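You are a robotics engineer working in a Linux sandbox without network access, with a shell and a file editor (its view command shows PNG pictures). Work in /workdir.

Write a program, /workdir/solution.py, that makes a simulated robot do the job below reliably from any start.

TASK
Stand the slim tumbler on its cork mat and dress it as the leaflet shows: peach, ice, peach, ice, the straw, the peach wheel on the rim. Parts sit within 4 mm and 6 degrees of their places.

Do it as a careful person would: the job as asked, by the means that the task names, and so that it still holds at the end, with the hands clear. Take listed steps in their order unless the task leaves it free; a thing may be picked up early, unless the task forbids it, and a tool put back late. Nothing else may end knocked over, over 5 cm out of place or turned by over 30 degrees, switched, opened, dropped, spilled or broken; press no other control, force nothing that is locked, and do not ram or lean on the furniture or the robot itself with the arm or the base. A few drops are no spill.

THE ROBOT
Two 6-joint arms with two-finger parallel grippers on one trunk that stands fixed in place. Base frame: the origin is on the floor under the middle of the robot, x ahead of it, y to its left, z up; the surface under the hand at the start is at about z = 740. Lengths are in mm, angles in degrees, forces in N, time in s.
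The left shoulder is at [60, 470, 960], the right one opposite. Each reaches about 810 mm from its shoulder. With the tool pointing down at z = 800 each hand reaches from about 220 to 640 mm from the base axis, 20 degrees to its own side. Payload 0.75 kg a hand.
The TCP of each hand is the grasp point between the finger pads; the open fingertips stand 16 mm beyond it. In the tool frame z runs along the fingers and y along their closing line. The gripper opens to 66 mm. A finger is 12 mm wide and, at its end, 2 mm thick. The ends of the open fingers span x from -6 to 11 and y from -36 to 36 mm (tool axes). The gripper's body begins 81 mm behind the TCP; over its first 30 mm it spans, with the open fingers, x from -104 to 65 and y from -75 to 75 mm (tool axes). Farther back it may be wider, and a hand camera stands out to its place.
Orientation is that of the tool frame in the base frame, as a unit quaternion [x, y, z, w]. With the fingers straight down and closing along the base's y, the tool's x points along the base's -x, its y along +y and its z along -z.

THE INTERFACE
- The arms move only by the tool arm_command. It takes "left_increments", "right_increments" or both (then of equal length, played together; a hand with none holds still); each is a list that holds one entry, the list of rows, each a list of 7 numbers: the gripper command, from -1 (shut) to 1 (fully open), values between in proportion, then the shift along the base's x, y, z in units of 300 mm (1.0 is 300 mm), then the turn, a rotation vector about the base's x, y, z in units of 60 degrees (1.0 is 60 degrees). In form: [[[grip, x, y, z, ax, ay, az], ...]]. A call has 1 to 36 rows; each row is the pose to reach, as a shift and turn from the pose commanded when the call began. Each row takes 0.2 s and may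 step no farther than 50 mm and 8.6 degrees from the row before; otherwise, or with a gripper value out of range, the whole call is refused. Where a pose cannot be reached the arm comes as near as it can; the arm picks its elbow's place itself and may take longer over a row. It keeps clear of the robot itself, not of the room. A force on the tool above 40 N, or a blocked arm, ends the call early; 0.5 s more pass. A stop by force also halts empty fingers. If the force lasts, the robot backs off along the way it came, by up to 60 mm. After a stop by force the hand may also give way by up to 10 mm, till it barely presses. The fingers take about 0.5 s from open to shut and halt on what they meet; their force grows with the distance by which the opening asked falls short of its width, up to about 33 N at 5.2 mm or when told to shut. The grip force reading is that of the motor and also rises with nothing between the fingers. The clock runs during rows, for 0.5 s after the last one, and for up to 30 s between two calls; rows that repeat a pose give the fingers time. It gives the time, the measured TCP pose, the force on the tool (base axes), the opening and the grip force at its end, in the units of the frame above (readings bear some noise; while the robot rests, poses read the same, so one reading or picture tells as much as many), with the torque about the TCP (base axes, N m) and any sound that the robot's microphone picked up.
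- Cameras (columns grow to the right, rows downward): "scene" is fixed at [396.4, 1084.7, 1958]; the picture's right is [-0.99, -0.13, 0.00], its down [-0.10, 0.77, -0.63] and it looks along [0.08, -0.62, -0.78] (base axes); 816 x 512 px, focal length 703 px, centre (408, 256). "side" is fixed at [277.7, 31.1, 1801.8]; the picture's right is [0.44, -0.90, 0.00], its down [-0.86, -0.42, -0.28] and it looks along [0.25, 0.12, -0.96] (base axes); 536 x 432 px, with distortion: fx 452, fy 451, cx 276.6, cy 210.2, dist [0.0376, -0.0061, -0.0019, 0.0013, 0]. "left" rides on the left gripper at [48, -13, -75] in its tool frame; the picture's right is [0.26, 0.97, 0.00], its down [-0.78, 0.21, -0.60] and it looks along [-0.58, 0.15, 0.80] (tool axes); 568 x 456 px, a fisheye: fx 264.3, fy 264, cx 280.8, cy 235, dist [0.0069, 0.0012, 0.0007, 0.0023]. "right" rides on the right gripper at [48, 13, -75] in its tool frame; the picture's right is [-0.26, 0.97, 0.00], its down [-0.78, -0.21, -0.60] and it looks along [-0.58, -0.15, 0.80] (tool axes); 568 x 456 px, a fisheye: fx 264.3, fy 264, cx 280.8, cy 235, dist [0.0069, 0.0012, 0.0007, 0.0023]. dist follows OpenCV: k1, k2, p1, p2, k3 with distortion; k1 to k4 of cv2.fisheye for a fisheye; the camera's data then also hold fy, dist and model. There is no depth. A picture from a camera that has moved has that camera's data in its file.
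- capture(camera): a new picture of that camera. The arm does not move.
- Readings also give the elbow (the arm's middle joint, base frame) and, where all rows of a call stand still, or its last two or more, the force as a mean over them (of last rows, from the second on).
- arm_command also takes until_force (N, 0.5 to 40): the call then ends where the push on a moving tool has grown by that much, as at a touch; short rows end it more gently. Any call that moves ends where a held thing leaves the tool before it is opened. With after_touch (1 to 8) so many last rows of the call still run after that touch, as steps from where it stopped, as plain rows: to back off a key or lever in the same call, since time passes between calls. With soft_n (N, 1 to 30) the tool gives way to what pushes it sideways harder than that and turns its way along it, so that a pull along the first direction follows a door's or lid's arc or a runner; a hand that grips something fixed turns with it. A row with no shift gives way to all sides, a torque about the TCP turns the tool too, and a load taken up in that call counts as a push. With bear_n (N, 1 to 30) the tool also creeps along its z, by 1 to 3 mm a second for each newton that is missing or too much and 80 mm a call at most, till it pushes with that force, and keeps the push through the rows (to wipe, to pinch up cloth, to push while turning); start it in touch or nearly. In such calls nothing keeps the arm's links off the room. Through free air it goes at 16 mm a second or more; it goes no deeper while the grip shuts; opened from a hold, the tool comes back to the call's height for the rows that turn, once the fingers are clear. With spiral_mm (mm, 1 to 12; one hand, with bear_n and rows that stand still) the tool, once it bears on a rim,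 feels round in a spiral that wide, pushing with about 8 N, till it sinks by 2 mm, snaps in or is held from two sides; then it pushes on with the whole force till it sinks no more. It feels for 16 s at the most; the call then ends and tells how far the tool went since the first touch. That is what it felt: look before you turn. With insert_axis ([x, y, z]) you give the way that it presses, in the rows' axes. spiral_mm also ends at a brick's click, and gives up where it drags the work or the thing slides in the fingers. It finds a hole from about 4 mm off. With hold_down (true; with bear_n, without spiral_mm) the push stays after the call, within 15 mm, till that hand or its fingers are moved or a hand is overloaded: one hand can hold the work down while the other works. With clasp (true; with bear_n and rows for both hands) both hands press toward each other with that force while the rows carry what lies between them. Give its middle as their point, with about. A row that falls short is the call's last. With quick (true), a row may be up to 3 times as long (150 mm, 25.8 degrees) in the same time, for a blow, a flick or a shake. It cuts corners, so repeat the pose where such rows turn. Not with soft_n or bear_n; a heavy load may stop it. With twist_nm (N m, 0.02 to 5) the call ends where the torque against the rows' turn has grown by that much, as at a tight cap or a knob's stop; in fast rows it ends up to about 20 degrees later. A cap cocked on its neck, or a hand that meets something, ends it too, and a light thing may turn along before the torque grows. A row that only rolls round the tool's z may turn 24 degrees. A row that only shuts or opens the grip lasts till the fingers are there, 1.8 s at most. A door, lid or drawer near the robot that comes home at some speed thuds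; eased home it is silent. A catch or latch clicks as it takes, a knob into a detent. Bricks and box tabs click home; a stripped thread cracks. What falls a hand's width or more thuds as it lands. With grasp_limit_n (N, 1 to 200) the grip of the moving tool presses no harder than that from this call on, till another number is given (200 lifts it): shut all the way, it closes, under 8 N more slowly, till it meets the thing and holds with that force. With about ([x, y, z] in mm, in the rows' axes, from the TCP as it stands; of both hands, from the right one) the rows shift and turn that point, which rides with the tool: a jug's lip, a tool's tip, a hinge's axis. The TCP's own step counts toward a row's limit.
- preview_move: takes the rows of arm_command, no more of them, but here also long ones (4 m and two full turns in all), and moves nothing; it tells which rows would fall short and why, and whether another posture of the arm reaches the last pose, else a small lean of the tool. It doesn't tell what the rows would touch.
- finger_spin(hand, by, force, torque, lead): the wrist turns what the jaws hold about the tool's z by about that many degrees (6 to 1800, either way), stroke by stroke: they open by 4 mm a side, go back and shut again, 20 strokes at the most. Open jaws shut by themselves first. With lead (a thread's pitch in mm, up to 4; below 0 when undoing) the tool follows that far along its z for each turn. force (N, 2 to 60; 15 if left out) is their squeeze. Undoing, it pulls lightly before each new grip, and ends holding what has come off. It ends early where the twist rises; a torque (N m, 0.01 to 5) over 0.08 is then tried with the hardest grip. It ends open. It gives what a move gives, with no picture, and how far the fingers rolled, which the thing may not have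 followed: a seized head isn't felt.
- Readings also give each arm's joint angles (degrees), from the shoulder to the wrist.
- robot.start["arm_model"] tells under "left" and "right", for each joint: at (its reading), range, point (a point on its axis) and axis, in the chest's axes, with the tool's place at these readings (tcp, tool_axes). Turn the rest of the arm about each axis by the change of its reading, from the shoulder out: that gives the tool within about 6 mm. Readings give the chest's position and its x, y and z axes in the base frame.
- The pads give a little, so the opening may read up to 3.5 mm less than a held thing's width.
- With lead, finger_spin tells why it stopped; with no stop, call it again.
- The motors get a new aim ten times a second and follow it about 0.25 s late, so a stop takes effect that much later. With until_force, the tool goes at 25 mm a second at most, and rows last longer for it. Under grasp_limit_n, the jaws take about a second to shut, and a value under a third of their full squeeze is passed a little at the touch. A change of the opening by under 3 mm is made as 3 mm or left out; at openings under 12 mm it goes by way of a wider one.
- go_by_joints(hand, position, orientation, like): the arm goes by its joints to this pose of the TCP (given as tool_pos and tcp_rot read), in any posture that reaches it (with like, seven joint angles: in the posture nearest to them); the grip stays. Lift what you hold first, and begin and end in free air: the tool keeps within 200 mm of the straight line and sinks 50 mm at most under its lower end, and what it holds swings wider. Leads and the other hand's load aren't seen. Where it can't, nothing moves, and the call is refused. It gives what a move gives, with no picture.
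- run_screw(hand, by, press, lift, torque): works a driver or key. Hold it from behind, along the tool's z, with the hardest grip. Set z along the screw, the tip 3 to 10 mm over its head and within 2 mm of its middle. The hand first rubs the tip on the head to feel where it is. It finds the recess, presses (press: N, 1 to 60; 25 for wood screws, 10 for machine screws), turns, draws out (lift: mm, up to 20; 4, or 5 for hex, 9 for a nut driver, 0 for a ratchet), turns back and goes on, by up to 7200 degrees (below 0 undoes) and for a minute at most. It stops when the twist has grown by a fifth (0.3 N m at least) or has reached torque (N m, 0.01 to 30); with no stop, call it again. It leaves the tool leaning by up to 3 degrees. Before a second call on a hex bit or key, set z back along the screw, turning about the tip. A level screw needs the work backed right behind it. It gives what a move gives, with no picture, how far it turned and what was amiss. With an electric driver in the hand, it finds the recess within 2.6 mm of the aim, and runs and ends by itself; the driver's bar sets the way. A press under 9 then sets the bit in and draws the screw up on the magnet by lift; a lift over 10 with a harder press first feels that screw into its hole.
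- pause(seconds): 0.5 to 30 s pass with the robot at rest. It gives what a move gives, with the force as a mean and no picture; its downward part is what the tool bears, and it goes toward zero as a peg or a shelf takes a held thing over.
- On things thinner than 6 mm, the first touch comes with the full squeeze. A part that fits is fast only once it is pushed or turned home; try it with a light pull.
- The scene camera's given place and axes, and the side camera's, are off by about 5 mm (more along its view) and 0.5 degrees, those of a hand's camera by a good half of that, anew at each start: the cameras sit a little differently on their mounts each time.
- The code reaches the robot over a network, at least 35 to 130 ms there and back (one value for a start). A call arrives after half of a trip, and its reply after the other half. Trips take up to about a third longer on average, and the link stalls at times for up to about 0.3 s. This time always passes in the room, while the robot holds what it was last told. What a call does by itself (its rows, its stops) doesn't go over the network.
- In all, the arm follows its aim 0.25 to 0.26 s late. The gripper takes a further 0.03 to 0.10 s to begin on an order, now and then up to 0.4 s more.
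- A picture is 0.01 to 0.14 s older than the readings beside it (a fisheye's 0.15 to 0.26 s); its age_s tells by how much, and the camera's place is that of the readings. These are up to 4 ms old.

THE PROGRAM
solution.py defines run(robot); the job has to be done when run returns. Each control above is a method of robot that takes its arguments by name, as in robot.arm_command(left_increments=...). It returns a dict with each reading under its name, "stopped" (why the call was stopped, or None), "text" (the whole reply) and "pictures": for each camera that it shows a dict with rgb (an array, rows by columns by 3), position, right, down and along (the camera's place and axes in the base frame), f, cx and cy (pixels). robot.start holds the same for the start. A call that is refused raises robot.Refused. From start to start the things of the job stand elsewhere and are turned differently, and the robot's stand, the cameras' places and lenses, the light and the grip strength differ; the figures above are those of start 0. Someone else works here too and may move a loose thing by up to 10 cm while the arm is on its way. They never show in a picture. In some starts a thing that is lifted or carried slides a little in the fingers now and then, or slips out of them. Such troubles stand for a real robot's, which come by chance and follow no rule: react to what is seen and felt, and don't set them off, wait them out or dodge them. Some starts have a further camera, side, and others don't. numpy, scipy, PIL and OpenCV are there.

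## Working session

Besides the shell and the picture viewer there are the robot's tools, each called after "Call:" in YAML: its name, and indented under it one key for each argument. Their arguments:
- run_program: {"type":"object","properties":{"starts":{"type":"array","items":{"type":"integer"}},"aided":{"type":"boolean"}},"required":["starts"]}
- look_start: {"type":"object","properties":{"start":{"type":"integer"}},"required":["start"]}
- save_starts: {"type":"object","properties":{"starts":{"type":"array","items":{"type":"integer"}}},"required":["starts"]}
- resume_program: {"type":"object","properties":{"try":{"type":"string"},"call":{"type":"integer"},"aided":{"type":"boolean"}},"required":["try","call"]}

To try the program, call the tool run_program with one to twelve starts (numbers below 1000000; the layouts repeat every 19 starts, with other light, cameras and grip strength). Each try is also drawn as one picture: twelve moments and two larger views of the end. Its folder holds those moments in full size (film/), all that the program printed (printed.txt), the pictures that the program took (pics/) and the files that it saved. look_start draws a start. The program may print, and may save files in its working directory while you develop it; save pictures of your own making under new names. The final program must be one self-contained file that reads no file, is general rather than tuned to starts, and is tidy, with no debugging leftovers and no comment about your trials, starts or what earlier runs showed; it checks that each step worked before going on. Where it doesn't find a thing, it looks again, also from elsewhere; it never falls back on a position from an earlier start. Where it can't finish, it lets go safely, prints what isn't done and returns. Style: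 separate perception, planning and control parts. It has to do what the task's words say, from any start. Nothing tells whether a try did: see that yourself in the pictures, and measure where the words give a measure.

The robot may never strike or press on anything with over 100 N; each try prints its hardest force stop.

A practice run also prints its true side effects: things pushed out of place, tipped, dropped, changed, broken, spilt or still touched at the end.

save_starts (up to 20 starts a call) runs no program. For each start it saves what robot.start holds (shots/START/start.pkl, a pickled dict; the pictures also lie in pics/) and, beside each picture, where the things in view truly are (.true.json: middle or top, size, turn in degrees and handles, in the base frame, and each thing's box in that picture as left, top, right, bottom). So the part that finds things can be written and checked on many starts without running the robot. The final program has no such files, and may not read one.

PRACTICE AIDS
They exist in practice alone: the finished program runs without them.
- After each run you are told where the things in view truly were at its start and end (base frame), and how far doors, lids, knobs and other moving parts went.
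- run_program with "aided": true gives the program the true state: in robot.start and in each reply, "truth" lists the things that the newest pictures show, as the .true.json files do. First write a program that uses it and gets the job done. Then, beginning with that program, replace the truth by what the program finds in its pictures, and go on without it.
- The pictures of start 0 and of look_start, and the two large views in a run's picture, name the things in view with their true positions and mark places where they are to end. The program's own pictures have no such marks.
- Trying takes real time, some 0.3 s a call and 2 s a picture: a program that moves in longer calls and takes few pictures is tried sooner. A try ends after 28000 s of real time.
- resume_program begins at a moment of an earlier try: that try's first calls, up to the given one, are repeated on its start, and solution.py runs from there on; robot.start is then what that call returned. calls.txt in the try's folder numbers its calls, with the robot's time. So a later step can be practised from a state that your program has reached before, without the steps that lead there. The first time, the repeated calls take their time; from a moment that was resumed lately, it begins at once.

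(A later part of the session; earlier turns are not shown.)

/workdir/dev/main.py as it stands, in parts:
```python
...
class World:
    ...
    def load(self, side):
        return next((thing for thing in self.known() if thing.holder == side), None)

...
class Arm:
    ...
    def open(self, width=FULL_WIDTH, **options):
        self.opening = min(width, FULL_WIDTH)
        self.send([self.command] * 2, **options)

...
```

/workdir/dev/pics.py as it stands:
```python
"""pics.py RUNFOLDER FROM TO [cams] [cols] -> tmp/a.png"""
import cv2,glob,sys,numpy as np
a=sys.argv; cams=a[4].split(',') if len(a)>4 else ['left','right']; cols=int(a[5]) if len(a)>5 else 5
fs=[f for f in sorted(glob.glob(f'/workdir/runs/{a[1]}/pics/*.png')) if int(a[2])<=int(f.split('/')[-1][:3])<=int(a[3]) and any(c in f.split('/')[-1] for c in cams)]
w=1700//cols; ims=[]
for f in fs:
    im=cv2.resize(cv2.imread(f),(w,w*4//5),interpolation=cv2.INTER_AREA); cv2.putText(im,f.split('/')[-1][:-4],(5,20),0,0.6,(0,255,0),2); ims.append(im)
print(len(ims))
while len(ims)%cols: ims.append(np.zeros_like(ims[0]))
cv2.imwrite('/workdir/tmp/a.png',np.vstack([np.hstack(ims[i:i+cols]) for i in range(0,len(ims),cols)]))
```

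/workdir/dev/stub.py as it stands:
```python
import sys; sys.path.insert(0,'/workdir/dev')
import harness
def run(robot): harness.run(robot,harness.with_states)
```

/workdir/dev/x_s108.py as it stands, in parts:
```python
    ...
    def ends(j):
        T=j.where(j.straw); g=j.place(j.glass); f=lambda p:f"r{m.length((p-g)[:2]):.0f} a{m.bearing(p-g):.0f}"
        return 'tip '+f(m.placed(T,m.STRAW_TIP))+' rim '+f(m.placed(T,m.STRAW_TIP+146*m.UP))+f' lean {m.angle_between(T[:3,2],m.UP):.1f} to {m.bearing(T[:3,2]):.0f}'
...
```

Call:
run_program:
  starts: [142,143,144,145,146,147,148,149,150,151,152,153]

```text
start 142: the program ran to its end; ended at 538 s after 403 calls; force stops 0; side effects: none; picture: runs/137_start142/film.png
truly, at the start (base frame, mm): rimmed cork mat middle [556.0, 233.0, 745.0], turned -69.0 degrees; slim sugared tumbler middle [545.0, 398.0, 820.0], turned -106.0 degrees; peach piece middle [396.0, 159.0, 764.0], turned -88.0 degrees; ice block middle [692.0, 527.0, 760.0], turned -137.0 degrees; peach piece middle [438.0, 106.0, 764.0], turned -108.0 degrees; ice block middle [643.0, 493.0, 760.0], turned -151.0 degrees; peach wheel middle [403.0, 51.0, 786.0], turned -100.0 degrees; striped straw middle [595.0, -93.0, 841.0], turned -82.0 degrees; garnish board middle [412.0, 101.0, 761.0], turned -100.0 degrees; wooden straw stand middle [593.0, -92.0, 765.0], turned -82.0 degrees; steel ice pan middle [670.0, 509.0, 746.0], turned -145.0 degrees
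truly, at the end (base frame, mm): rimmed cork mat middle [556.0, 233.0, 745.0], turned -69.0 degrees; slim sugared tumbler middle [555.0, 234.0, 825.0], turned -123.0 degrees; peach piece middle [553.0, 226.0, 834.0], turned -26.0 degrees; ice block middle [557.0, 232.0, 864.0], turned 158.0 degrees; peach piece middle [558.0, 241.0, 773.0], turned -34.0 degrees; ice block middle [555.0, 235.0, 804.0], turned 157.0 degrees; peach wheel middle [580.0, 222.0, 909.0], turned -26.0 degrees; striped straw middle [535.0, 244.0, 854.0], turned 11.0 degrees; peach cube middle [349.0, -548.0, 753.0], turned -105.0 degrees; cocktail cherry middle [396.0, -561.0, 753.0], turned -78.0 degrees; square fruit dish middle [366.0, -579.0, 746.0], turned -105.0 degrees; peach cube middle [384.0, -609.0, 753.0], turned -87.0 degrees; steel ice pan middle [670.0, 509.0, 746.0], turned -145.0 degrees; wooden straw stand middle [593.0, -92.0, 765.0], turned -82.0 degrees

start 143: the program ran to its end; ended at 567 s after 455 calls; force stops 0; side effects: none; picture: runs/137_start143/film.png
truly, at the start (base frame, mm): rimmed cork mat middle [575.0, 218.0, 745.0], turned -111.0 degrees; slim sugared tumbler middle [532.0, 345.0, 820.0], turned -105.0 degrees; peach piece middle [401.0, 129.0, 764.0], turned -113.0 degrees; ice block middle [593.0, 538.0, 760.0], turned -76.0 degrees; peach piece middle [417.0, 63.0, 764.0], turned -133.0 degrees; ice block middle [598.0, 479.0, 760.0], turned -90.0 degrees; peach wheel middle [362.0, 28.0, 786.0], turned -125.0 degrees; striped straw middle [542.0, -103.0, 841.0], turned -85.0 degrees; garnish board middle [391.0, 69.0, 761.0], turned -125.0 degrees; wooden straw stand middle [539.0, -102.0, 765.0], turned -85.0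 degrees; steel ice pan middle [598.0, 511.0, 746.0], turned -84.0 degrees
truly, at the end (base frame, mm): rimmed cork mat middle [574.0, 218.0, 745.0], turned -111.0 degrees; slim sugared tumbler middle [575.0, 219.0, 825.0], turned -116.0 degrees; peach piece middle [582.0, 217.0, 832.0], turned -100.0 degrees; ice block middle [574.0, 223.0, 803.0], turned -3.0 degrees; peach piece middle [571.0, 217.0, 773.0], turned -15.0 degrees; ice block middle [582.0, 215.0, 862.0], turned -116.0 degrees; peach wheel middle [602.0, 215.0, 909.0], turned -9.0 degrees; striped straw middle [554.0, 224.0, 854.0], turned 10.0 degrees; peach cube middle [349.0, -549.0, 753.0], turned -105.0 degrees; steel ice pan middle [598.0, 511.0, 746.0], turned -84.0 degrees; cocktail cherry middle [396.0, -561.0, 753.0], turned -78.0 degrees; square fruit dish middle [366.0, -579.0, 746.0], turned -105.0 degrees; wooden straw stand middle [538.0, -101.0, 765.0], turned -85.0 degrees; peach cube middle [383.0, -609.0, 753.0], turned -87.0 degrees
Trying again, as the glass is not in the middle of its mat.

start 144: the program ran to its end; ended at 527 s after 425 calls; force stops 0; side effects: none; picture: runs/137_start144/film.png
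truly, at the start (base frame, mm): rimmed cork mat middle [547.0, 252.0, 745.0], turned -104.0 degrees; slim sugared tumbler middle [663.0, 375.0, 820.0], turned -128.0 degrees; peach piece middle [472.0, 116.0, 764.0], turned -128.0 degrees; ice block middle [604.0, 519.0, 760.0], turned -92.0 degrees; peach piece middle [470.0, 49.0, 764.0], turned -148.0 degrees; ice block middle [593.0, 461.0, 760.0], turned -106.0 degrees; peach wheel middle [408.0, 30.0, 786.0], turned -140.0 degrees; striped straw middle [555.0, -102.0, 841.0], turned -113.0 degrees; steel ice pan middle [601.0, 491.0, 746.0], turned -100.0 degrees; garnish board middle [446.0, 62.0, 761.0], turned -140.0 degrees; wooden straw stand middle [553.0, -99.0, 765.0], turned -113.0 degrees; leaflet middle [852.0, 198.0, 873.0], turned -120.0 degrees
truly, at the end (base frame, mm): rimmed cork mat middle [547.0, 252.0, 745.0], turned -104.0 degrees; slim sugared tumbler middle [549.0, 251.0, 825.0], turned -143.0 degrees; peach piece middle [552.0, 257.0, 830.0], turned 67.0 degrees; ice block middle [550.0, 259.0, 861.0], turned -98.0 degrees; peach piece middle [549.0, 244.0, 773.0], turned -171.0 degrees; ice block middle [544.0, 248.0, 803.0], turned 104.0 degrees; peach wheel middle [521.0, 253.0, 909.0], turned -4.0 degrees; striped straw middle [570.0, 249.0, 854.0], turned -23.0 degrees; peach cube middle [349.0, -548.0, 753.0], turned -105.0 degrees; cocktail cherry middle [396.0, -561.0, 753.0], turned -78.0 degrees; steel ice pan middle [601.0, 491.0, 746.0], turned -100.0 degrees; square fruit dish middle [366.0, -579.0, 746.0], turned -105.0 degrees; peach cube middle [384.0, -609.0, 753.0], turned -87.0 degrees; wooden straw stand middle [554.0, -100.0, 765.0], turned -113.0 degrees

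start 145: the program ran to its end; ended at 597 s after 482 calls; force stops 0; side effects: none; picture: runs/137_start145/film.png
truly, at the start (base frame, mm): rimmed cork mat middle [584.0, 279.0, 745.0], turned -128.0 degrees; slim sugared tumbler middle [686.0, 398.0, 820.0], turned -130.0 degrees; peach piece middle [391.0, 105.0, 764.0], turned -99.0 degrees; ice block middle [719.0, 579.0, 760.0], turned -120.0 degrees; peach piece middle [422.0, 45.0, 764.0], turned -119.0 degrees; ice block middle [682.0, 532.0, 760.0], turned -134.0 degrees; peach wheel middle [378.0, -3.0, 786.0], turned -111.0 degrees; striped straw middle [597.0, -68.0, 841.0], turned -66.0 degrees; garnish board middle [395.0, 44.0, 761.0], turned -111.0 degrees; wooden straw stand middle [594.0, -68.0, 765.0], turned -66.0 degrees
truly, at the end (base frame, mm): rimmed cork mat middle [584.0, 279.0, 745.0], turned -128.0 degrees; slim sugared tumbler middle [585.0, 279.0, 825.0], turned -140.0 degrees; peach piece middle [586.0, 285.0, 831.0], turned -102.0 degrees; ice block middle [583.0, 274.0, 803.0], turned -137.0 degrees; peach piece middle [585.0, 277.0, 773.0], turned 86.0 degrees; ice block middle [587.0, 284.0, 863.0], turned 153.0 degrees; peach wheel middle [611.0, 270.0, 909.0], turned -17.0 degrees; striped straw middle [565.0, 285.0, 854.0], turned 17.0 degrees; peach cube middle [349.0, -549.0, 753.0], turned -105.0 degrees; cocktail cherry middle [396.0, -561.0, 753.0], turned -78.0 degrees; square fruit dish middle [366.0, -579.0, 746.0], turned -105.0 degrees; peach cube middle [383.0, -609.0, 753.0], turned -87.0 degrees; wooden straw stand middle [594.0, -67.0, 765.0], turned -66.0 degrees; steel ice pan middle [703.0, 555.0, 746.0], turned -128.0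 degrees

start 146: the program ran to its end; ended at 870 s after 704 calls; force stops 0; side effects: none; picture: runs/137_start146/film.png
truly, at the start (base frame, mm): rimmed cork mat middle [545.0, 230.0, 745.0], turned -102.0 degrees; slim sugared tumbler middle [651.0, 373.0, 820.0], turned -78.0 degrees; peach piece middle [421.0, 115.0, 764.0], turned -111.0 degrees; ice block middle [672.0, 588.0, 760.0], turned -81.0 degrees; peach piece middle [438.0, 50.0, 764.0], turned -131.0 degrees; ice block middle [672.0, 529.0, 760.0], turned -95.0 degrees; peach wheel middle [384.0, 13.0, 786.0], turned -123.0 degrees; striped straw middle [499.0, -150.0, 841.0], turned -106.0 degrees; garnish board middle [412.0, 55.0, 761.0], turned -123.0 degrees; wooden straw stand middle [497.0, -148.0, 765.0], turned -106.0 degrees
truly, at the end (base frame, mm): rimmed cork mat middle [545.0, 230.0, 745.0], turned -102.0 degrees; slim sugared tumbler middle [544.0, 230.0, 825.0], turned -95.0 degrees; peach piece middle [544.0, 223.0, 834.0], turned -114.0 degrees; ice block middle [545.0, 223.0, 865.0], turned -118.0 degrees; peach piece middle [545.0, 236.0, 773.0], turned -37.0 degrees; ice block middle [545.0, 234.0, 804.0], turned -63.0 degrees; peach wheel middle [570.0, 238.0, 909.0], turned 20.0 degrees; striped straw middle [525.0, 223.0, 854.0], turned -8.0 degrees; wooden straw stand middle [498.0, -148.0, 765.0], turned -106.0 degrees; peach cube middle [349.0, -549.0, 753.0], turned -105.0 degrees; cocktail cherry middle [396.0, -561.0, 753.0], turned -78.0 degrees; square fruit dish middle [366.0, -579.0, 746.0], turned -105.0 degrees; peach cube middle [383.0, -609.0, 753.0], turned -87.0 degrees; steel ice pan middle [674.0, 560.0, 746.0],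 turned -89.0 degrees

start 147: the program ran to its end; ended at 675 s after 537 calls; force stops 0; side effects: none; picture: runs/137_start147/film.png
truly, at the start (base frame, mm): rimmed cork mat middle [592.0, 264.0, 745.0], turned -87.0 degrees; slim sugared tumbler middle [541.0, 417.0, 820.0], turned -96.0 degrees; peach piece middle [425.0, 105.0, 764.0], turned -127.0 degrees; ice block middle [592.0, 606.0, 760.0], turned -116.0 degrees; peach piece middle [425.0, 38.0, 764.0], turned -147.0 degrees; ice block middle [559.0, 556.0, 760.0], turned -130.0 degrees; peach wheel middle [363.0, 17.0, 786.0], turned -139.0 degrees; striped straw middle [525.0, -192.0, 841.0], turned -84.0 degrees; garnish board middle [401.0, 50.0, 761.0], turned -139.0 degrees; wooden straw stand middle [523.0, -190.0, 765.0], turned -84.0 degrees; steel ice pan middle [578.0, 581.0, 746.0], turned -124.0 degrees
truly, at the end (base frame, mm): rimmed cork mat middle [592.0, 264.0, 745.0], turned -87.0 degrees; slim sugared tumbler middle [590.0, 264.0, 825.0], turned -111.0 degrees; peach piece middle [598.0, 260.0, 832.0], turned -112.0 degrees; ice block middle [590.0, 258.0, 802.0], turned -176.0 degrees; ice block middle [584.0, 267.0, 863.0], turned 154.0 degrees; peach wheel middle [568.0, 249.0, 909.0], turned 37.0 degrees; striped straw middle [608.0, 274.0, 854.0], turned 164.0 degrees; wooden straw stand middle [523.0, -191.0, 765.0], turned -84.0 degrees; peach cube middle [349.0, -549.0, 753.0], turned -105.0 degrees; steel ice pan middle [578.0, 581.0, 746.0], turned -124.0 degrees; cocktail cherry middle [396.0, -561.0, 753.0], turned -78.0 degrees; square fruit dish middle [366.0, -579.0, 746.0], turned -105.0 degrees; peach cube middle [383.0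, -609.0, 753.0], turned -87.0 degrees

start 148: the program ran to its end; ended at 743 s after 566 calls; force stops 0; side effects: none; picture: runs/137_start148/film.png
truly, at the start (base frame, mm): rimmed cork mat middle [584.0, 267.0, 745.0], turned -120.0 degrees; slim sugared tumbler middle [531.0, 385.0, 820.0], turned -138.0 degrees; peach piece middle [423.0, 118.0, 764.0], turned -90.0 degrees; ice block middle [657.0, 535.0, 760.0], turned -133.0 degrees; peach piece middle [462.0, 63.0, 764.0], turned -110.0 degrees; ice block middle [610.0, 499.0, 760.0], turned -147.0 degrees; peach wheel middle [425.0, 10.0, 786.0], turned -102.0 degrees; striped straw middle [475.0, -151.0, 841.0], turned -138.0 degrees; wooden straw stand middle [474.0, -148.0, 765.0], turned -138.0 degrees; garnish board middle [435.0, 59.0, 761.0], turned -102.0 degrees; steel ice pan middle [636.0, 516.0, 746.0], turned -141.0 degrees
truly, at the end (base frame, mm): rimmed cork mat middle [584.0, 267.0, 745.0], turned -120.0 degrees; slim sugared tumbler middle [583.0, 269.0, 825.0], turned -149.0 degrees; peach piece middle [579.0, 274.0, 831.0], turned -113.0 degrees; ice block middle [578.0, 272.0, 862.0], turned 163.0 degrees; peach piece middle [581.0, 261.0, 773.0], turned -8.0 degrees; ice block middle [583.0, 263.0, 803.0], turned 155.0 degrees; peach wheel middle [557.0, 276.0, 909.0], turned -17.0 degrees; striped straw middle [605.0, 264.0, 854.0], turned -57.0 degrees; wooden straw stand middle [475.0, -149.0, 765.0], turned -138.0 degrees; peach cube middle [349.0, -549.0, 753.0], turned -105.0 degrees; cocktail cherry middle [396.0, -561.0, 753.0], turned -78.0 degrees; steel ice pan middle [636.0, 518.0, 746.0], turned -140.0 degrees; square fruit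 dish middle [366.0, -579.0, 746.0], turned -105.0 degrees; peach cube middle [383.0, -609.0, 753.0], turned -87.0 degrees
Trying again, as the left arm was stopped: stopped in row 4 (left hand): the held thing left the tool; the commanded pose is now the measured one.
Trying again, as the ice 2 is not where it was.

start 149: the program ran to its end; ended at 498 s after 398 calls; force stops 0; side effects: none; picture: runs/137_start149/film.png
truly, at the start (base frame, mm): rimmed cork mat middle [563.0, 256.0, 745.0], turned -78.0 degrees; slim sugared tumbler middle [534.0, 423.0, 820.0], turned -75.0 degrees; peach piece middle [352.0, 108.0, 764.0], turned -56.0 degrees; ice block middle [624.0, 615.0, 760.0], turned -75.0 degrees; peach piece middle [415.0, 85.0, 764.0], turned -76.0 degrees; ice block middle [631.0, 556.0, 760.0], turned -89.0 degrees; peach wheel middle [415.0, 20.0, 786.0], turned -68.0 degrees; striped straw middle [513.0, -105.0, 841.0], turned -88.0 degrees; garnish board middle [396.0, 66.0, 761.0], turned -68.0 degrees; wooden straw stand middle [511.0, -104.0, 765.0], turned -88.0 degrees; steel ice pan middle [629.0, 587.0, 746.0], turned -83.0 degrees
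truly, at the end (base frame, mm): rimmed cork mat middle [563.0, 256.0, 745.0], turned -78.0 degrees; slim sugared tumbler middle [562.0, 257.0, 825.0], turned -91.0 degrees; peach piece middle [570.0, 258.0, 833.0], turned -87.0 degrees; ice block middle [556.0, 258.0, 864.0], turned -107.0 degrees; peach piece middle [558.0, 258.0, 773.0], turned -39.0 degrees; ice block middle [561.0, 254.0, 804.0], turned -155.0 degrees; peach wheel middle [552.0, 282.0, 909.0], turned -68.0 degrees; striped straw middle [570.0, 238.0, 854.0], turned -23.0 degrees; peach cube middle [349.0, -549.0, 753.0], turned -105.0 degrees; cocktail cherry middle [396.0, -561.0, 753.0], turned -78.0 degrees; wooden straw stand middle [512.0, -104.0, 765.0], turned -88.0 degrees; square fruit dish middle [366.0, -579.0, 746.0], turned -105.0 degrees; steel ice pan middle [629.0, 587.0, 746.0], turned -83.0 degrees; peach cube middle [383.0, -609.0, 753.0], turned -87.0 degrees

start 150: the program ran to its end; ended at 978 s after 753 calls; force stops 0; side effects: none; picture: runs/137_start150/film.png
truly, at the start (base frame, mm): rimmed cork mat middle [592.0, 258.0, 745.0], turned -115.0 degrees; slim sugared tumbler middle [490.0, 399.0, 820.0], turned -140.0 degrees; peach piece middle [500.0, 117.0, 764.0], turned -129.0 degrees; ice block middle [513.0, 605.0, 760.0], turned -83.0 degrees; peach piece middle [496.0, 49.0, 764.0], turned -149.0 degrees; ice block middle [512.0, 545.0, 760.0], turned -97.0 degrees; peach wheel middle [434.0, 31.0, 786.0], turned -141.0 degrees; striped straw middle [562.0, -190.0, 841.0], turned -134.0 degrees; garnish board middle [473.0, 63.0, 761.0], turned -141.0 degrees; steel ice pan middle [515.0, 577.0, 746.0], turned -91.0 degrees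; wooden straw stand middle [562.0, -187.0, 765.0], turned -134.0 degrees
truly, at the end (base frame, mm): rimmed cork mat middle [592.0, 258.0, 745.0], turned -116.0 degrees; slim sugared tumbler middle [594.0, 258.0, 825.0], turned -155.0 degrees; peach piece middle [588.0, 262.0, 831.0], turned -127.0 degrees; ice block middle [589.0, 262.0, 862.0], turned 152.0 degrees; peach piece middle [588.0, 254.0, 773.0], turned 16.0 degrees; ice block middle [600.0, 259.0, 802.0], turned -180.0 degrees; peach wheel middle [576.0, 279.0, 909.0], turned 131.0 degrees; striped straw middle [608.0, 240.0, 854.0], turned -144.0 degrees; steel ice pan middle [515.0, 577.0, 746.0], turned -91.0 degrees; wooden straw stand middle [562.0, -187.0, 765.0], turned -134.0 degrees; peach cube middle [349.0, -548.0, 753.0], turned -105.0 degrees; cocktail cherry middle [396.0, -561.0, 753.0], turned -78.0 degrees; square fruit dish middle [366.0, -579.0, 746.0], turned -105.0 degrees; peach cube middle [384.0, -609.0, 753.0], turned -87.0 degrees

start 151: the program ran to its end; ended at 514 s after 400 calls; force stops 0; side effects: none; picture: runs/137_start151/film.png
truly, at the start (base frame, mm): rimmed cork mat middle [580.0, 237.0, 745.0], turned -85.0 degrees; slim sugared tumbler middle [715.0, 357.0, 820.0], turned -101.0 degrees; peach piece middle [406.0, 132.0, 764.0], turned -76.0 degrees; ice block middle [571.0, 639.0, 760.0], turned -93.0 degrees; peach piece middle [458.0, 89.0, 764.0], turned -96.0 degrees; ice block middle [559.0, 580.0, 760.0], turned -107.0 degrees; peach wheel middle [435.0, 28.0, 786.0], turned -88.0 degrees; striped straw middle [494.0, -111.0, 841.0], turned -79.0 degrees; peach cube middle [384.0, -609.0, 753.0], turned -87.0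 degrees; cocktail cherry middle [396.0, -561.0, 753.0], turned -78.0 degrees; square fruit dish middle [366.0, -579.0, 746.0], turned -105.0 degrees; peach cube middle [349.0, -548.0, 753.0], turned -105.0 degrees; orange mould cup middle [386.0, -724.0, 754.0], turned -105.0 degrees; red mould cup middle [301.0, -696.0, 754.0], turned -105.0 degrees; red mould cup middle [361.0, -812.0, 754.0], turned -105.0 degrees; orange mould cup middle [274.0, -787.0, 754.0], turned -105.0 degrees
truly, at the end (base frame, mm): rimmed cork mat middle [580.0, 237.0, 745.0], turned -85.0 degrees; slim sugared tumbler middle [581.0, 236.0, 825.0], turned -115.0 degrees; peach piece middle [574.0, 240.0, 831.0], turned -34.0 degrees; ice block middle [588.0, 236.0, 803.0], turned 167.0 degrees; peach piece middle [588.0, 237.0, 773.0], turned -33.0 degrees; ice block middle [578.0, 240.0, 862.0], turned -105.0 degrees; peach wheel middle [585.0, 263.0, 909.0], turned -101.0 degrees; striped straw middle [578.0, 217.0, 854.0], turned -30.0 degrees; peach cube middle [349.0, -548.0, 753.0], turned -105.0 degrees; cocktail cherry middle [396.0, -561.0, 753.0], turned -78.0 degrees; steel ice pan middle [567.0, 610.0, 746.0], turned -101.0 degrees; wooden straw stand middle [491.0, -110.0, 765.0], turned -79.0 degrees; square fruit dish middle [366.0, -579.0, 746.0], turned -105.0 degrees; peach cube middle [384.0, -609.0, 753.0], turned -87.0 degrees

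start 152: the program ran to its end; ended at 890 s after 835 calls; force stops 0; side effects: none; picture: runs/137_start152/film.png
truly, at the start (base frame, mm): rimmed cork mat middle [588.0, 239.0, 745.0], turned -75.0 degrees; slim sugared tumbler middle [538.0, 382.0, 820.0], turned -92.0 degrees; peach piece middle [418.0, 125.0, 764.0], turned -91.0 degrees; ice block middle [678.0, 501.0, 760.0], turned -112.0 degrees; peach piece middle [456.0, 69.0, 764.0], turned -111.0 degrees; ice block middle [647.0, 450.0, 760.0], turned -126.0 degrees; peach wheel middle [418.0, 17.0, 786.0], turned -103.0 degrees; striped straw middle [611.0, -86.0, 841.0], turned -90.0 degrees; garnish board middle [430.0, 65.0, 761.0], turned -103.0 degrees; wooden straw stand middle [609.0, -84.0, 765.0], turned -90.0 degrees; steel ice pan middle [665.0, 475.0, 746.0], turned -120.0 degrees
truly, at the end (base frame, mm): rimmed cork mat middle [588.0, 239.0, 745.0], turned -75.0 degrees; slim sugared tumbler middle [587.0, 238.0, 825.0], turned -105.0 degrees; peach piece middle [584.0, 243.0, 831.0], turned -126.0 degrees; ice block middle [587.0, 244.0, 863.0], turned -105.0 degrees; peach piece middle [593.0, 236.0, 773.0], turned -8.0 degrees; ice block middle [588.0, 232.0, 804.0], turned 86.0 degrees; peach wheel middle [560.0, 237.0, 909.0], turned 2.0 degrees; striped straw middle [607.0, 239.0, 870.0], turned 10.0 degrees; peach cube middle [349.0, -549.0, 753.0], turned -105.0 degrees; cocktail cherry middle [396.0, -561.0, 753.0], turned -78.0 degrees; square fruit dish middle [366.0, -579.0, 746.0], turned -105.0 degrees; peach cube middle [383.0, -609.0, 753.0], turned -87.0 degrees; steel ice pan middle [665.0, 475.0, 746.0], turned -120.0 degrees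; wooden straw stand middle [609.0, -84.0, 765.0], turned -90.0 degrees
Trying again, as the glass is not in the middle of its mat.
Trying again, as a piece is in the straw's way.
Trying again, as a piece is in the straw's way.
Trying again, as a piece is in the straw's way.
Trying again, as a piece is in the straw's way.
Trying again, as a piece is in the straw's way.
Trying again, as a piece is in the straw's way.
Trying again, as a piece is in the straw's way.
Trying again, as the wheel is not where it was.

start 153: the program ran to its end; ended at 581 s after 465 calls; force stops 0; side effects: none; picture: runs/137_start153/film.png
truly, at the start (base frame, mm): rimmed cork mat middle [581.0, 267.0, 745.0], turned -120.0 degrees; slim sugared tumbler middle [449.0, 379.0, 820.0], turned -112.0 degrees; peach piece middle [429.0, 144.0, 764.0], turned -115.0 degrees; ice block middle [605.0, 595.0, 760.0], turned -78.0 degrees; peach piece middle [442.0, 78.0, 764.0], turned -135.0 degrees; ice block middle [609.0, 536.0, 760.0], turned -92.0 degrees; peach wheel middle [386.0, 45.0, 786.0], turned -127.0 degrees; striped straw middle [571.0, -100.0, 841.0], turned -68.0 degrees; garnish board middle [416.0, 85.0, 761.0], turned -127.0 degrees; wooden straw stand middle [568.0, -100.0, 765.0], turned -68.0 degrees
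truly, at the end (base frame, mm): rimmed cork mat middle [581.0, 267.0, 745.0], turned -120.0 degrees; slim sugared tumbler middle [580.0, 267.0, 825.0], turned -120.0 degrees; peach piece middle [587.0, 265.0, 834.0], turned -98.0 degrees; ice block middle [586.0, 265.0, 865.0], turned -112.0 degrees; peach piece middle [585.0, 269.0, 773.0], turned -20.0 degrees; ice block middle [583.0, 271.0, 804.0], turned 172.0 degrees; peach wheel middle [607.0, 265.0, 909.0], turned -5.0 degrees; striped straw middle [558.0, 270.0, 854.0], turned 14.0 degrees; peach cube middle [349.0, -548.0, 753.0], turned -105.0 degrees; cocktail cherry middle [396.0, -561.0, 753.0], turned -78.0 degrees; steel ice pan middle [609.0, 567.0, 746.0], turned -86.0 degrees; square fruit dish middle [366.0, -579.0, 746.0], turned -105.0 degrees; peach cube middle [384.0, -609.0, 753.0], turned -87.0 degrees; wooden straw stand middle [569.0, -100.0, 765.0], turned -68.0 degrees
```

```bash
cd /workdir && python - <<'EOF'
import json
E=json.load(open('dev/ends.json'))
E.update({"142":[[556,233],[555,234],[580,222],-26,[535,244]],"143":[[574,218],[575,219],[602,215],-9,[554,224]],"144":[[547,252],[549,251],[521,253],-4,[570,249]],
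"145":[[584,279],[585,279],[611,270],-17,[565,285]],"146":[[545,230],[544,230],[570,238],20,[525,223]],"147":[[592,264],[590,264],[568,249],37,[608,274]],
"148":[[584,267],[583,269],[557,276],-17,[605,264]],"149":[[563,256],[562,257],[552,282],-68,[570,238]],"150":[[592,258],[594,258],[576,279],131,[608,240]],
"151":[[580,237],[581,236],[585,263],-101,[578,217]],"152":[[588,239],[587,238],[560,237],2,[607,239]],"153":[[581,267],[580,267],[607,265],-5,[558,270]]})
json.dump(E,open('dev/ends.json','w'))
EOF
python dev/endm.py 137
```

```text
142 glass 1.4 straw r 22.4 lean 1.2 [np.float64(1.3), np.float64(1.0), np.float64(1.8)] wheel r 27.7 yaw -0.4 opposite 1
143 glass 1.4 straw r 21.6 lean 1.8 [np.float64(1.9), np.float64(1.8), np.float64(1.5)] wheel r 27.3 yaw -0.6 opposite 5
144 glass 2.2 straw r 21.1 lean 1.8 [np.float64(2.0), np.float64(1.9), np.float64(1.5)] wheel r 28.1 yaw 0.1 opposite 1
145 glass 1.0 straw r 20.9 lean 1.7 [np.float64(1.9), np.float64(1.9), np.float64(1.1)] wheel r 27.5 yaw 2.1 opposite -2
146 glass 1.0 straw r 20.2 lean 2.3 [np.float64(2.3), np.float64(2.3), np.float64(2.2)] wheel r 27.2 yaw 2.9 opposite -3
147 glass 2.0 straw r 20.6 lean 3.8 [np.float64(3.8), np.float64(3.9), np.float64(3.6)] wheel r 26.6 yaw 2.7 opposite 5
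148 glass 2.2 straw r 22.6 lean 0.7 [np.float64(0.7), np.float64(0.7), np.float64(0.4)] wheel r 26.9 yaw -1.9 opposite -2
149 glass 1.4 straw r 20.6 lean 1.7 [np.float64(1.2), np.float64(8.9), np.float64(1.5)] wheel r 26.9 yaw 0.2 opposite -1
150 glass 2.0 straw r 22.8 lean 1.2 [np.float64(1.2), np.float64(6.1), np.float64(1.1)] wheel r 27.7 yaw 0.4 opposite 3
151 glass 1.4 straw r 19.2 lean 0.6 [np.float64(0.6), np.float64(13.6), np.float64(0.3)] wheel r 27.3 yaw -2.6 opposite 1
152 glass 1.4 straw r 20.0 lean 1.1 [np.float64(1.1), np.float64(2.3), np.float64(2.1)] wheel r 27.0 yaw -0.1 opposite -1
153 glass 1.0 straw r 22.2 lean 1.2 [np.float64(1.3), np.float64(1.2), np.float64(0.4)] wheel r 27.1 yaw -0.8 opposite 4
```

View /workdir/tmp/a.png

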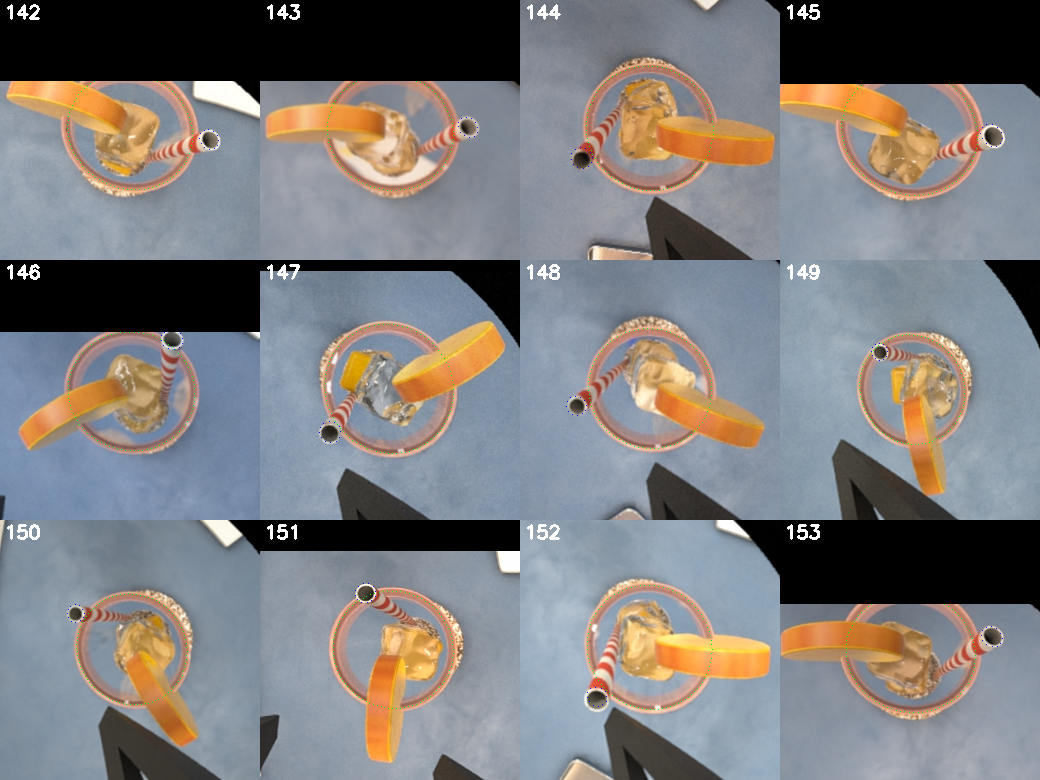

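```bash
cd /workdir && ls runs/137_start152/pics | grep png | tr '\n' ' ' | sed 's/.png//g' | cut -c1-2500; ls runs/137_start152 runs/137_start152/film
```

```text
000_left 000_right 000_scene 000_side 004_left 006_left 009_left 012_left 019_left 024_left 026_left 029_left 034_left 040_left 060_left 063_left 065_left 067_left 070_left 073_left 078_left 080_left 084_left 088_left 102_left 105_left 107_left 110_left 112_left 118_left 123_left 130_left 133_left 135_left 140_left 147_left 153_left 156_left 158_left 160_left 165_left 168_left 174_left 176_left 179_left 181_left 184_left 193_left 195_left 197_left 199_left 201_left 206_left 208_left 213_left 217_left 219_left 228_left 231_left 233_left 235_left 237_left 242_left 246_left 251_left 254_left 258_left 261_left 267_left 276_left 279_left 282_right 284_right 287_right 302_right 307_right 313_right 331_right 333_right 336_right 338_right 340_right 343_left 356_left 360_left 365_left 396_left 400_left 402_left 407_left 411_left 419_left 425_left 431_left 433_left 434_left 436_left 444_left 450_left 455_left 459_left 461_left 464_left 466_left 469_left 470_left 472_left 477_left 480_left 483_left 485_left 488_left 490_left 493_left 495_left 496_left 498_left 500_left 509_left 516_left 519_left 521_left 526_left 529_left 532_left 533_left 535_left 538_left 540_left 543_left 546_left 549_left 555_left 559_left 561_left 562_left 564_left 567_left 569_left 575_left 580_left 583_left 585_left 587_left 590_left 591_left 593_left 597_left 600_left 606_left 612_left 615_left 618_left 621_left 623_left 624_left 626_left 629_left 634_left 637_left 641_left 646_left 648_left 651_left 653_left 655_left 658_left 661_left 666_left 668_left 672_left 675_left 685_left 690_left 692_left 694_left 697_left 702_left 704_left 723_left 726_left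 745_left 751_left 753_left 757_left 759_left 762_left 765_left 771_left 775_left 806_left 808_left 811_left 818_left 824_left 849_left 852_left 857_left 862_left 869_left 873_left 875_left 881_left 883_left 884_left 886_left 888_left 
runs/137_start152:
calls.txt
film
film.png
pics
printed.txt
solution.py

runs/137_start152/film:
00_0s.png
01_35s.png
02_68s.png
03_106s.png
04_156s.png
05_218s.png
06_300s.png
07_415s.png
08_568s.png
09_666s.png
10_780s.png
11_890s.png
```

View /workdir/runs/137_start152/film.png

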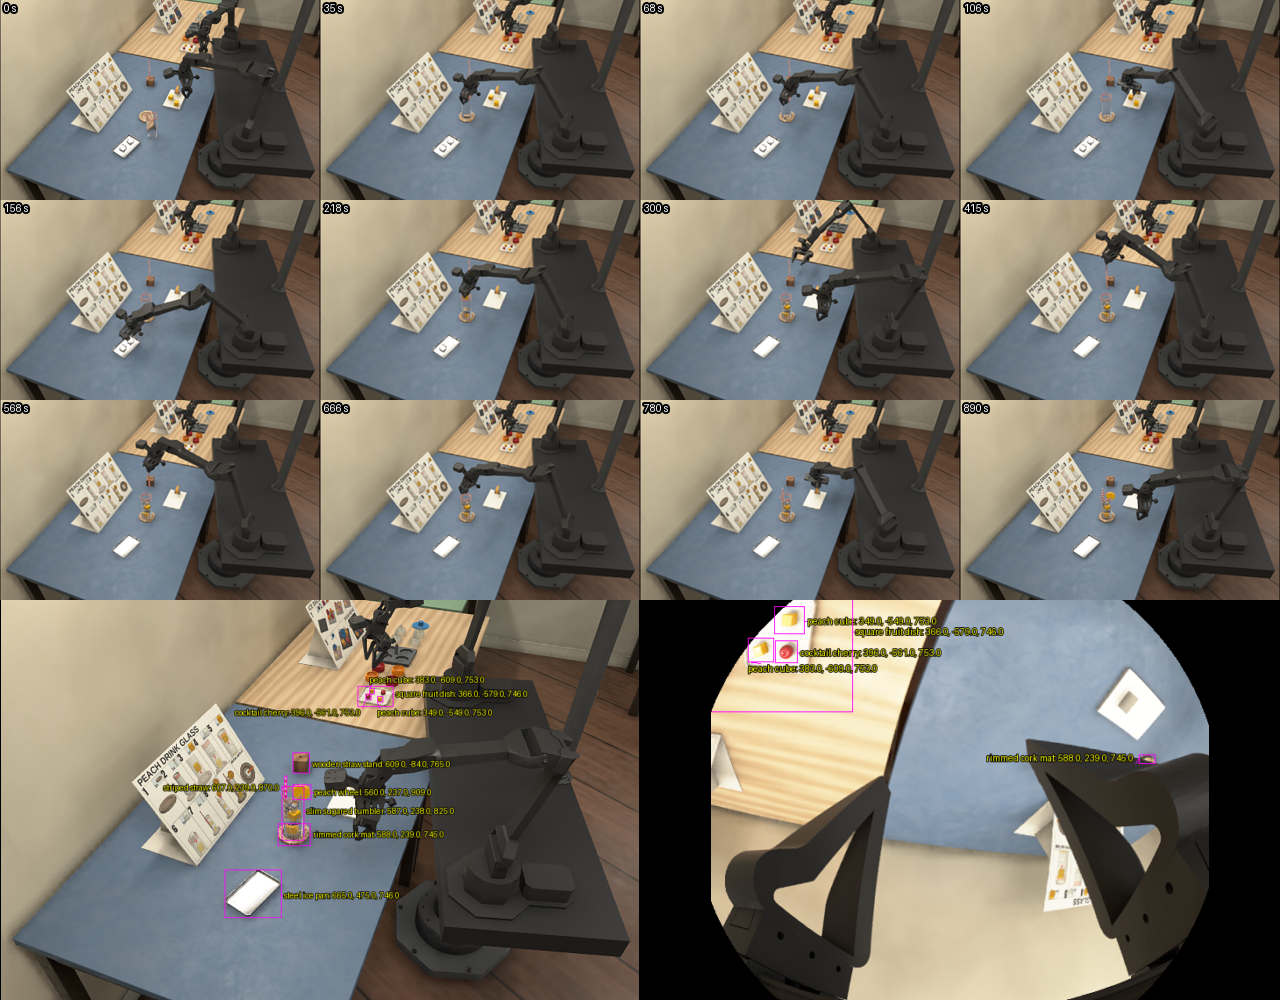

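```bash
cd /workdir && python dev/pics.py 137_start152 395 535 left 7
```

```text
41
```

View /workdir/tmp/a.png

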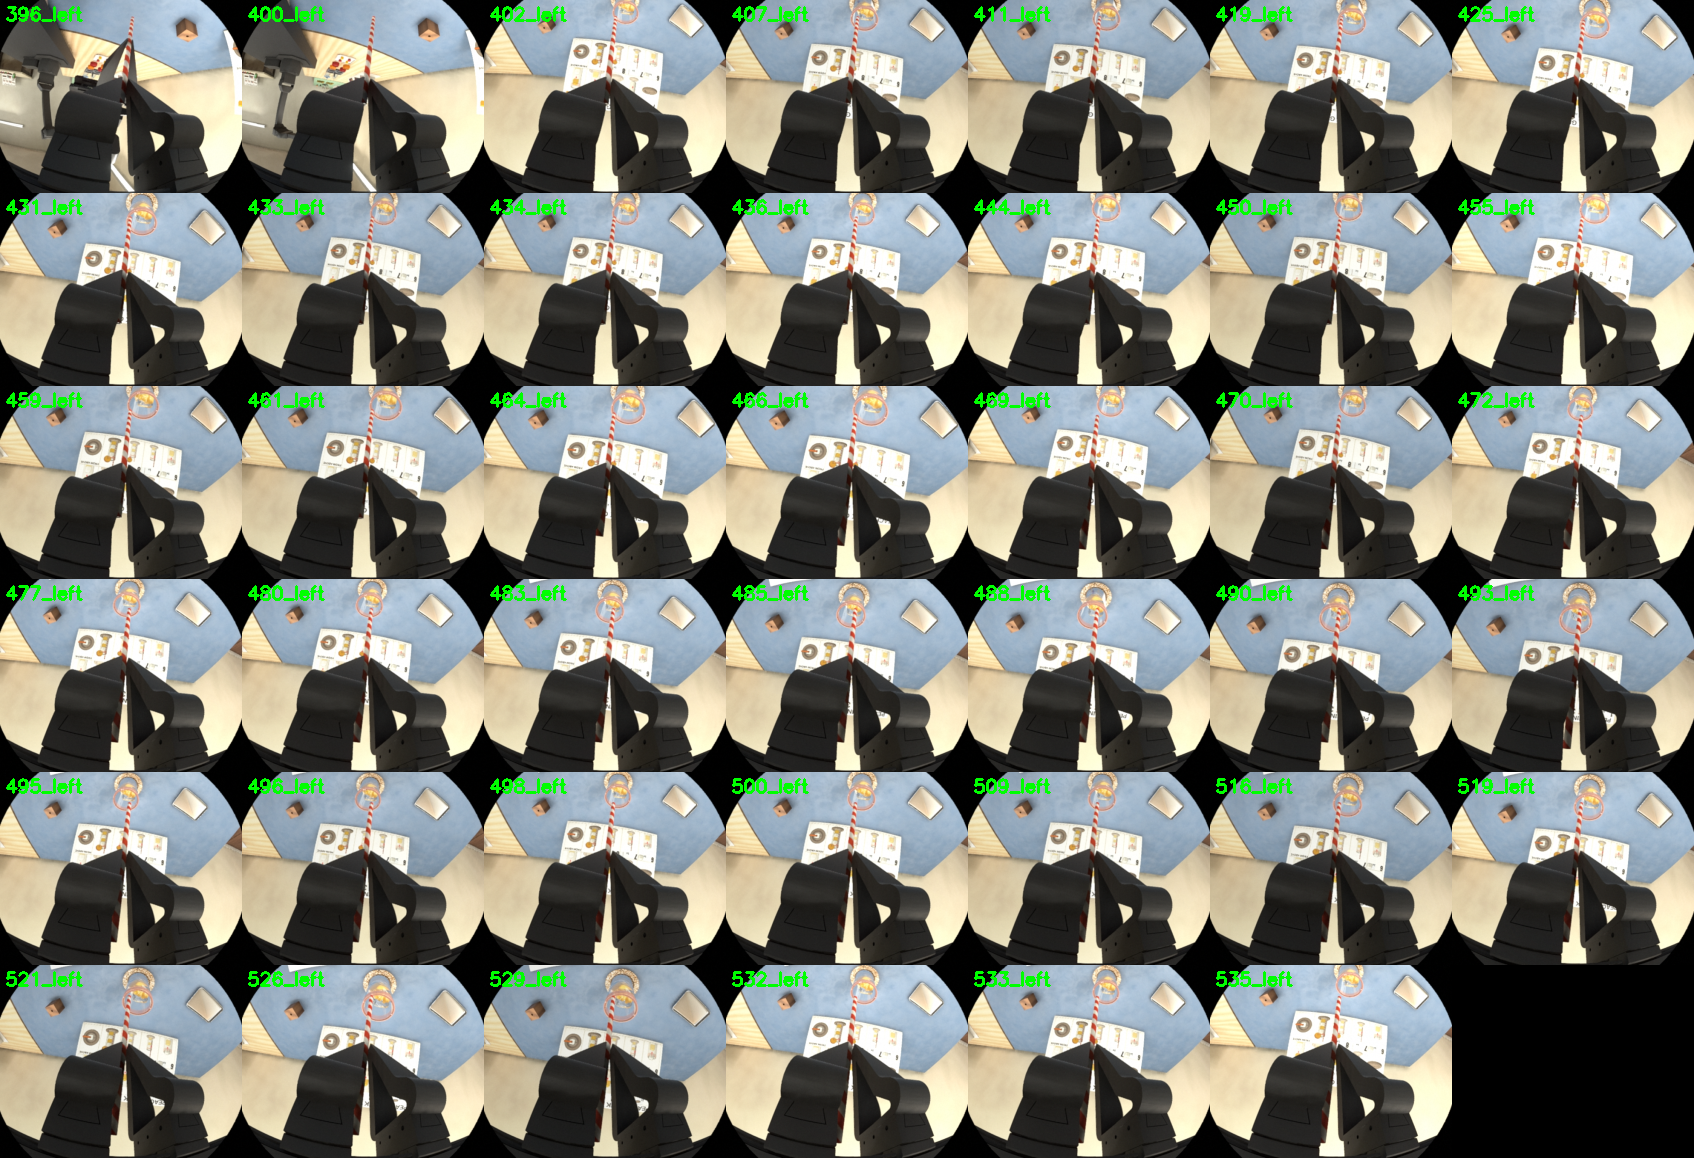

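```bash
cd /workdir && python - <<'EOF'
import cv2,numpy as np
ks=[276,411,419,425,431,450,459,461,464,466,480,485,488,490,493,519,521,526,529,549,555,559,583,587,615,621,651,658,666,675,685,694]
ims=[]
for k in ks:
    im=cv2.imread(f'runs/137_start152/pics/{k:03d}_left.png')
    c=im[0:170,240:410] if k>300 else im[120:340,170:390]
    c=cv2.resize(c,(230,230),interpolation=cv2.INTER_CUBIC); cv2.putText(c,str(k),(3,222),0,0.6,(0,160,0),2); ims.append(c)
cv2.imwrite('tmp/a.png',np.vstack([np.hstack(ims[i:i+8]) for i in range(0,32,8)]))
EOF
```

```text
(no output)
```

View /workdir/tmp/a.png

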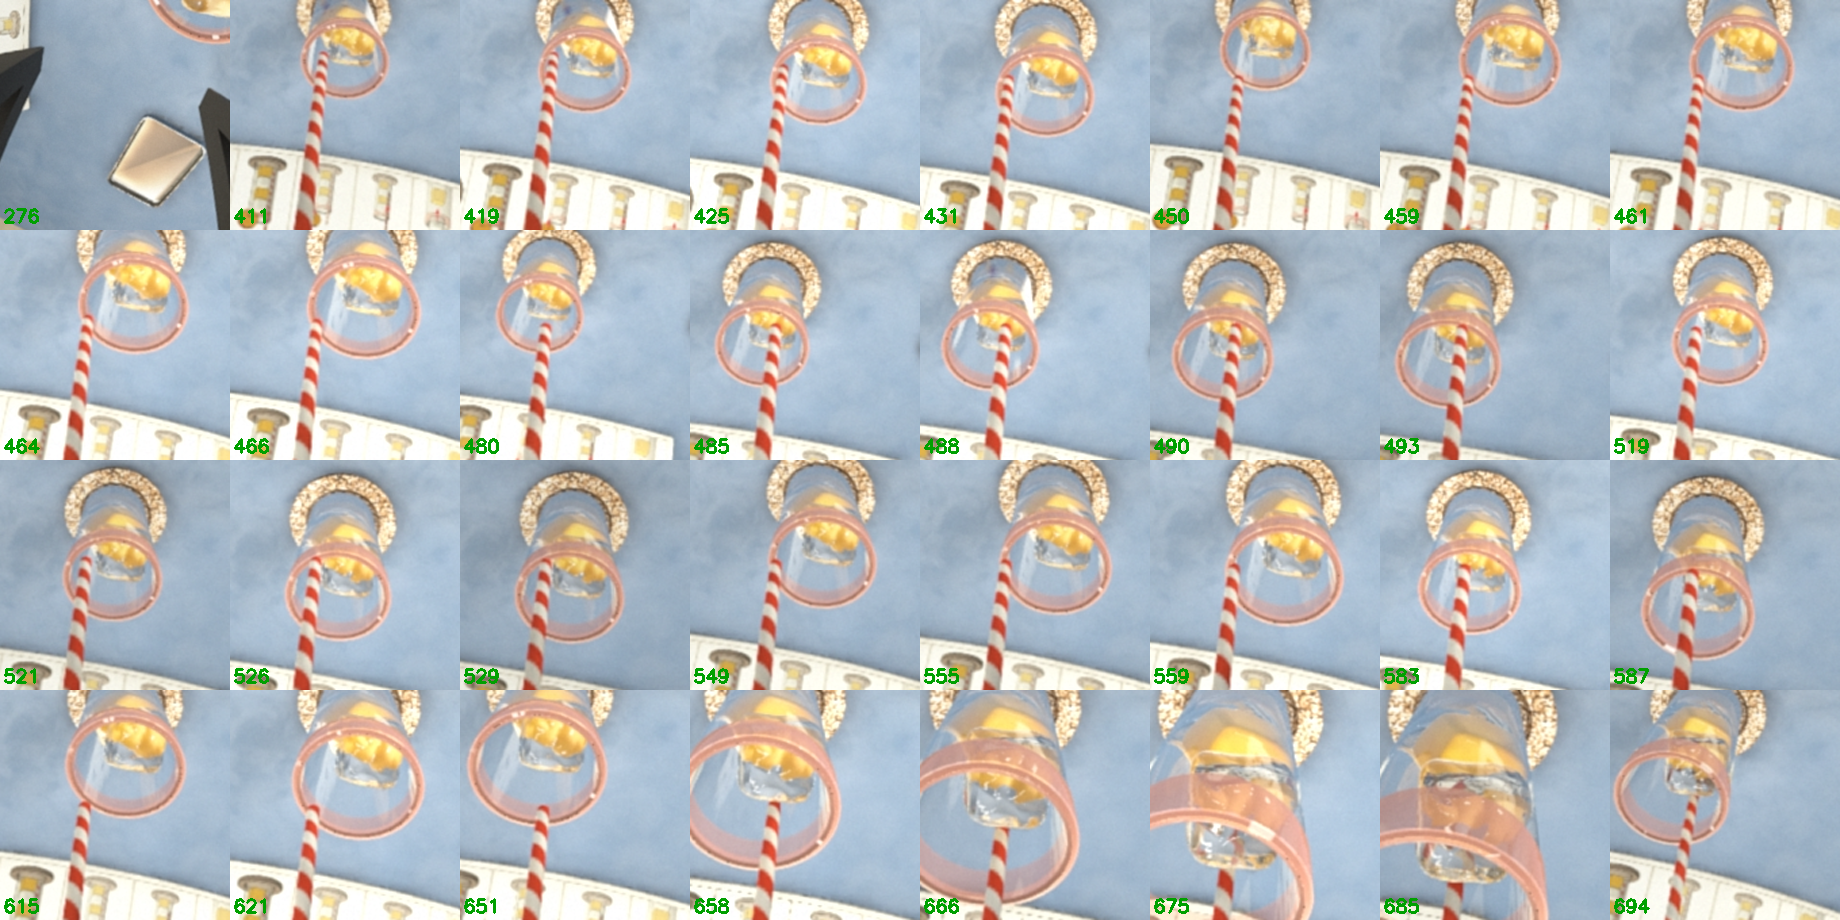

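```bash
cd /workdir && cp dev/stub.py solution.py && grep -n "def track_straw" -A42 src/p3_eyes.py
```

```text
154:    def track_straw(self, straw):
155-        """Corrects the held straw by its stripes: its lean toward the camera, and its slide in the fingers."""
156-        world, picture = self.world, self.picture
157-        tool, T = world.tool(straw.holder), world.where(straw)
158-        pads = placed(tool, PAD)
159-        gripped = placed(inverse(T), pads)[2]
160-        along = np.arange(STRAW_LENGTH / 2 - 10, 6 - STRAW_LENGTH / 2, -0.5)
161-        points = placed(T, along[:, None] * UP)
162-        sunk = world.inside("glass", points)
163-        clear = (nearest(picture.blind, picture.pixels(points)) == 0) & (abs(along - gripped) > 5) & ~sunk
164-        if sunk.any():
165-            off = (placed(T, STRAW_TIP) - world.place(world.things["glass"])) * [1, 1, 0]
166-            beyond_wall = max(length(off) - (GLASS_BORE - STRAW_RADIUS), 0)
167-            T = swung(T, pads, np.degrees(beyond_wall / (gripped + STRAW_LENGTH / 2)) * np.cross(UP, unit(off)))
168-        elif picture.camera == "left" and clear.sum() > 150:
169-            axis = unit(np.cross(picture.eye - pads, T[:3, 2]))
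170-            T = max((swung(T, pads, angle * axis) for angle in np.arange(-6, 6, 0.1)),
171-                    key=lambda T: abs(picture.stripes(T[:3, 3], T[:3, 2], along[clear])))
172-        below = along[clear & (along < gripped)][:76]
173-        if picture.camera == straw.holder and len(below) > 30:
174-            stripes = picture.stripes(T[:3, 3], T[:3, 2], below)
175-            self.stripes = self.stripes or stripes
176-            likely = 3.5 if sunk.any() else -3.5
177-            slid = np.angle(stripes / self.stripes) * STRIPE_PITCH / (2 * np.pi)
178-            T = T @ pose((likely + wrapped(slid - likely, STRIPE_PITCH)) * UP)
179-        straw.pose = inverse(tool) @ T
```

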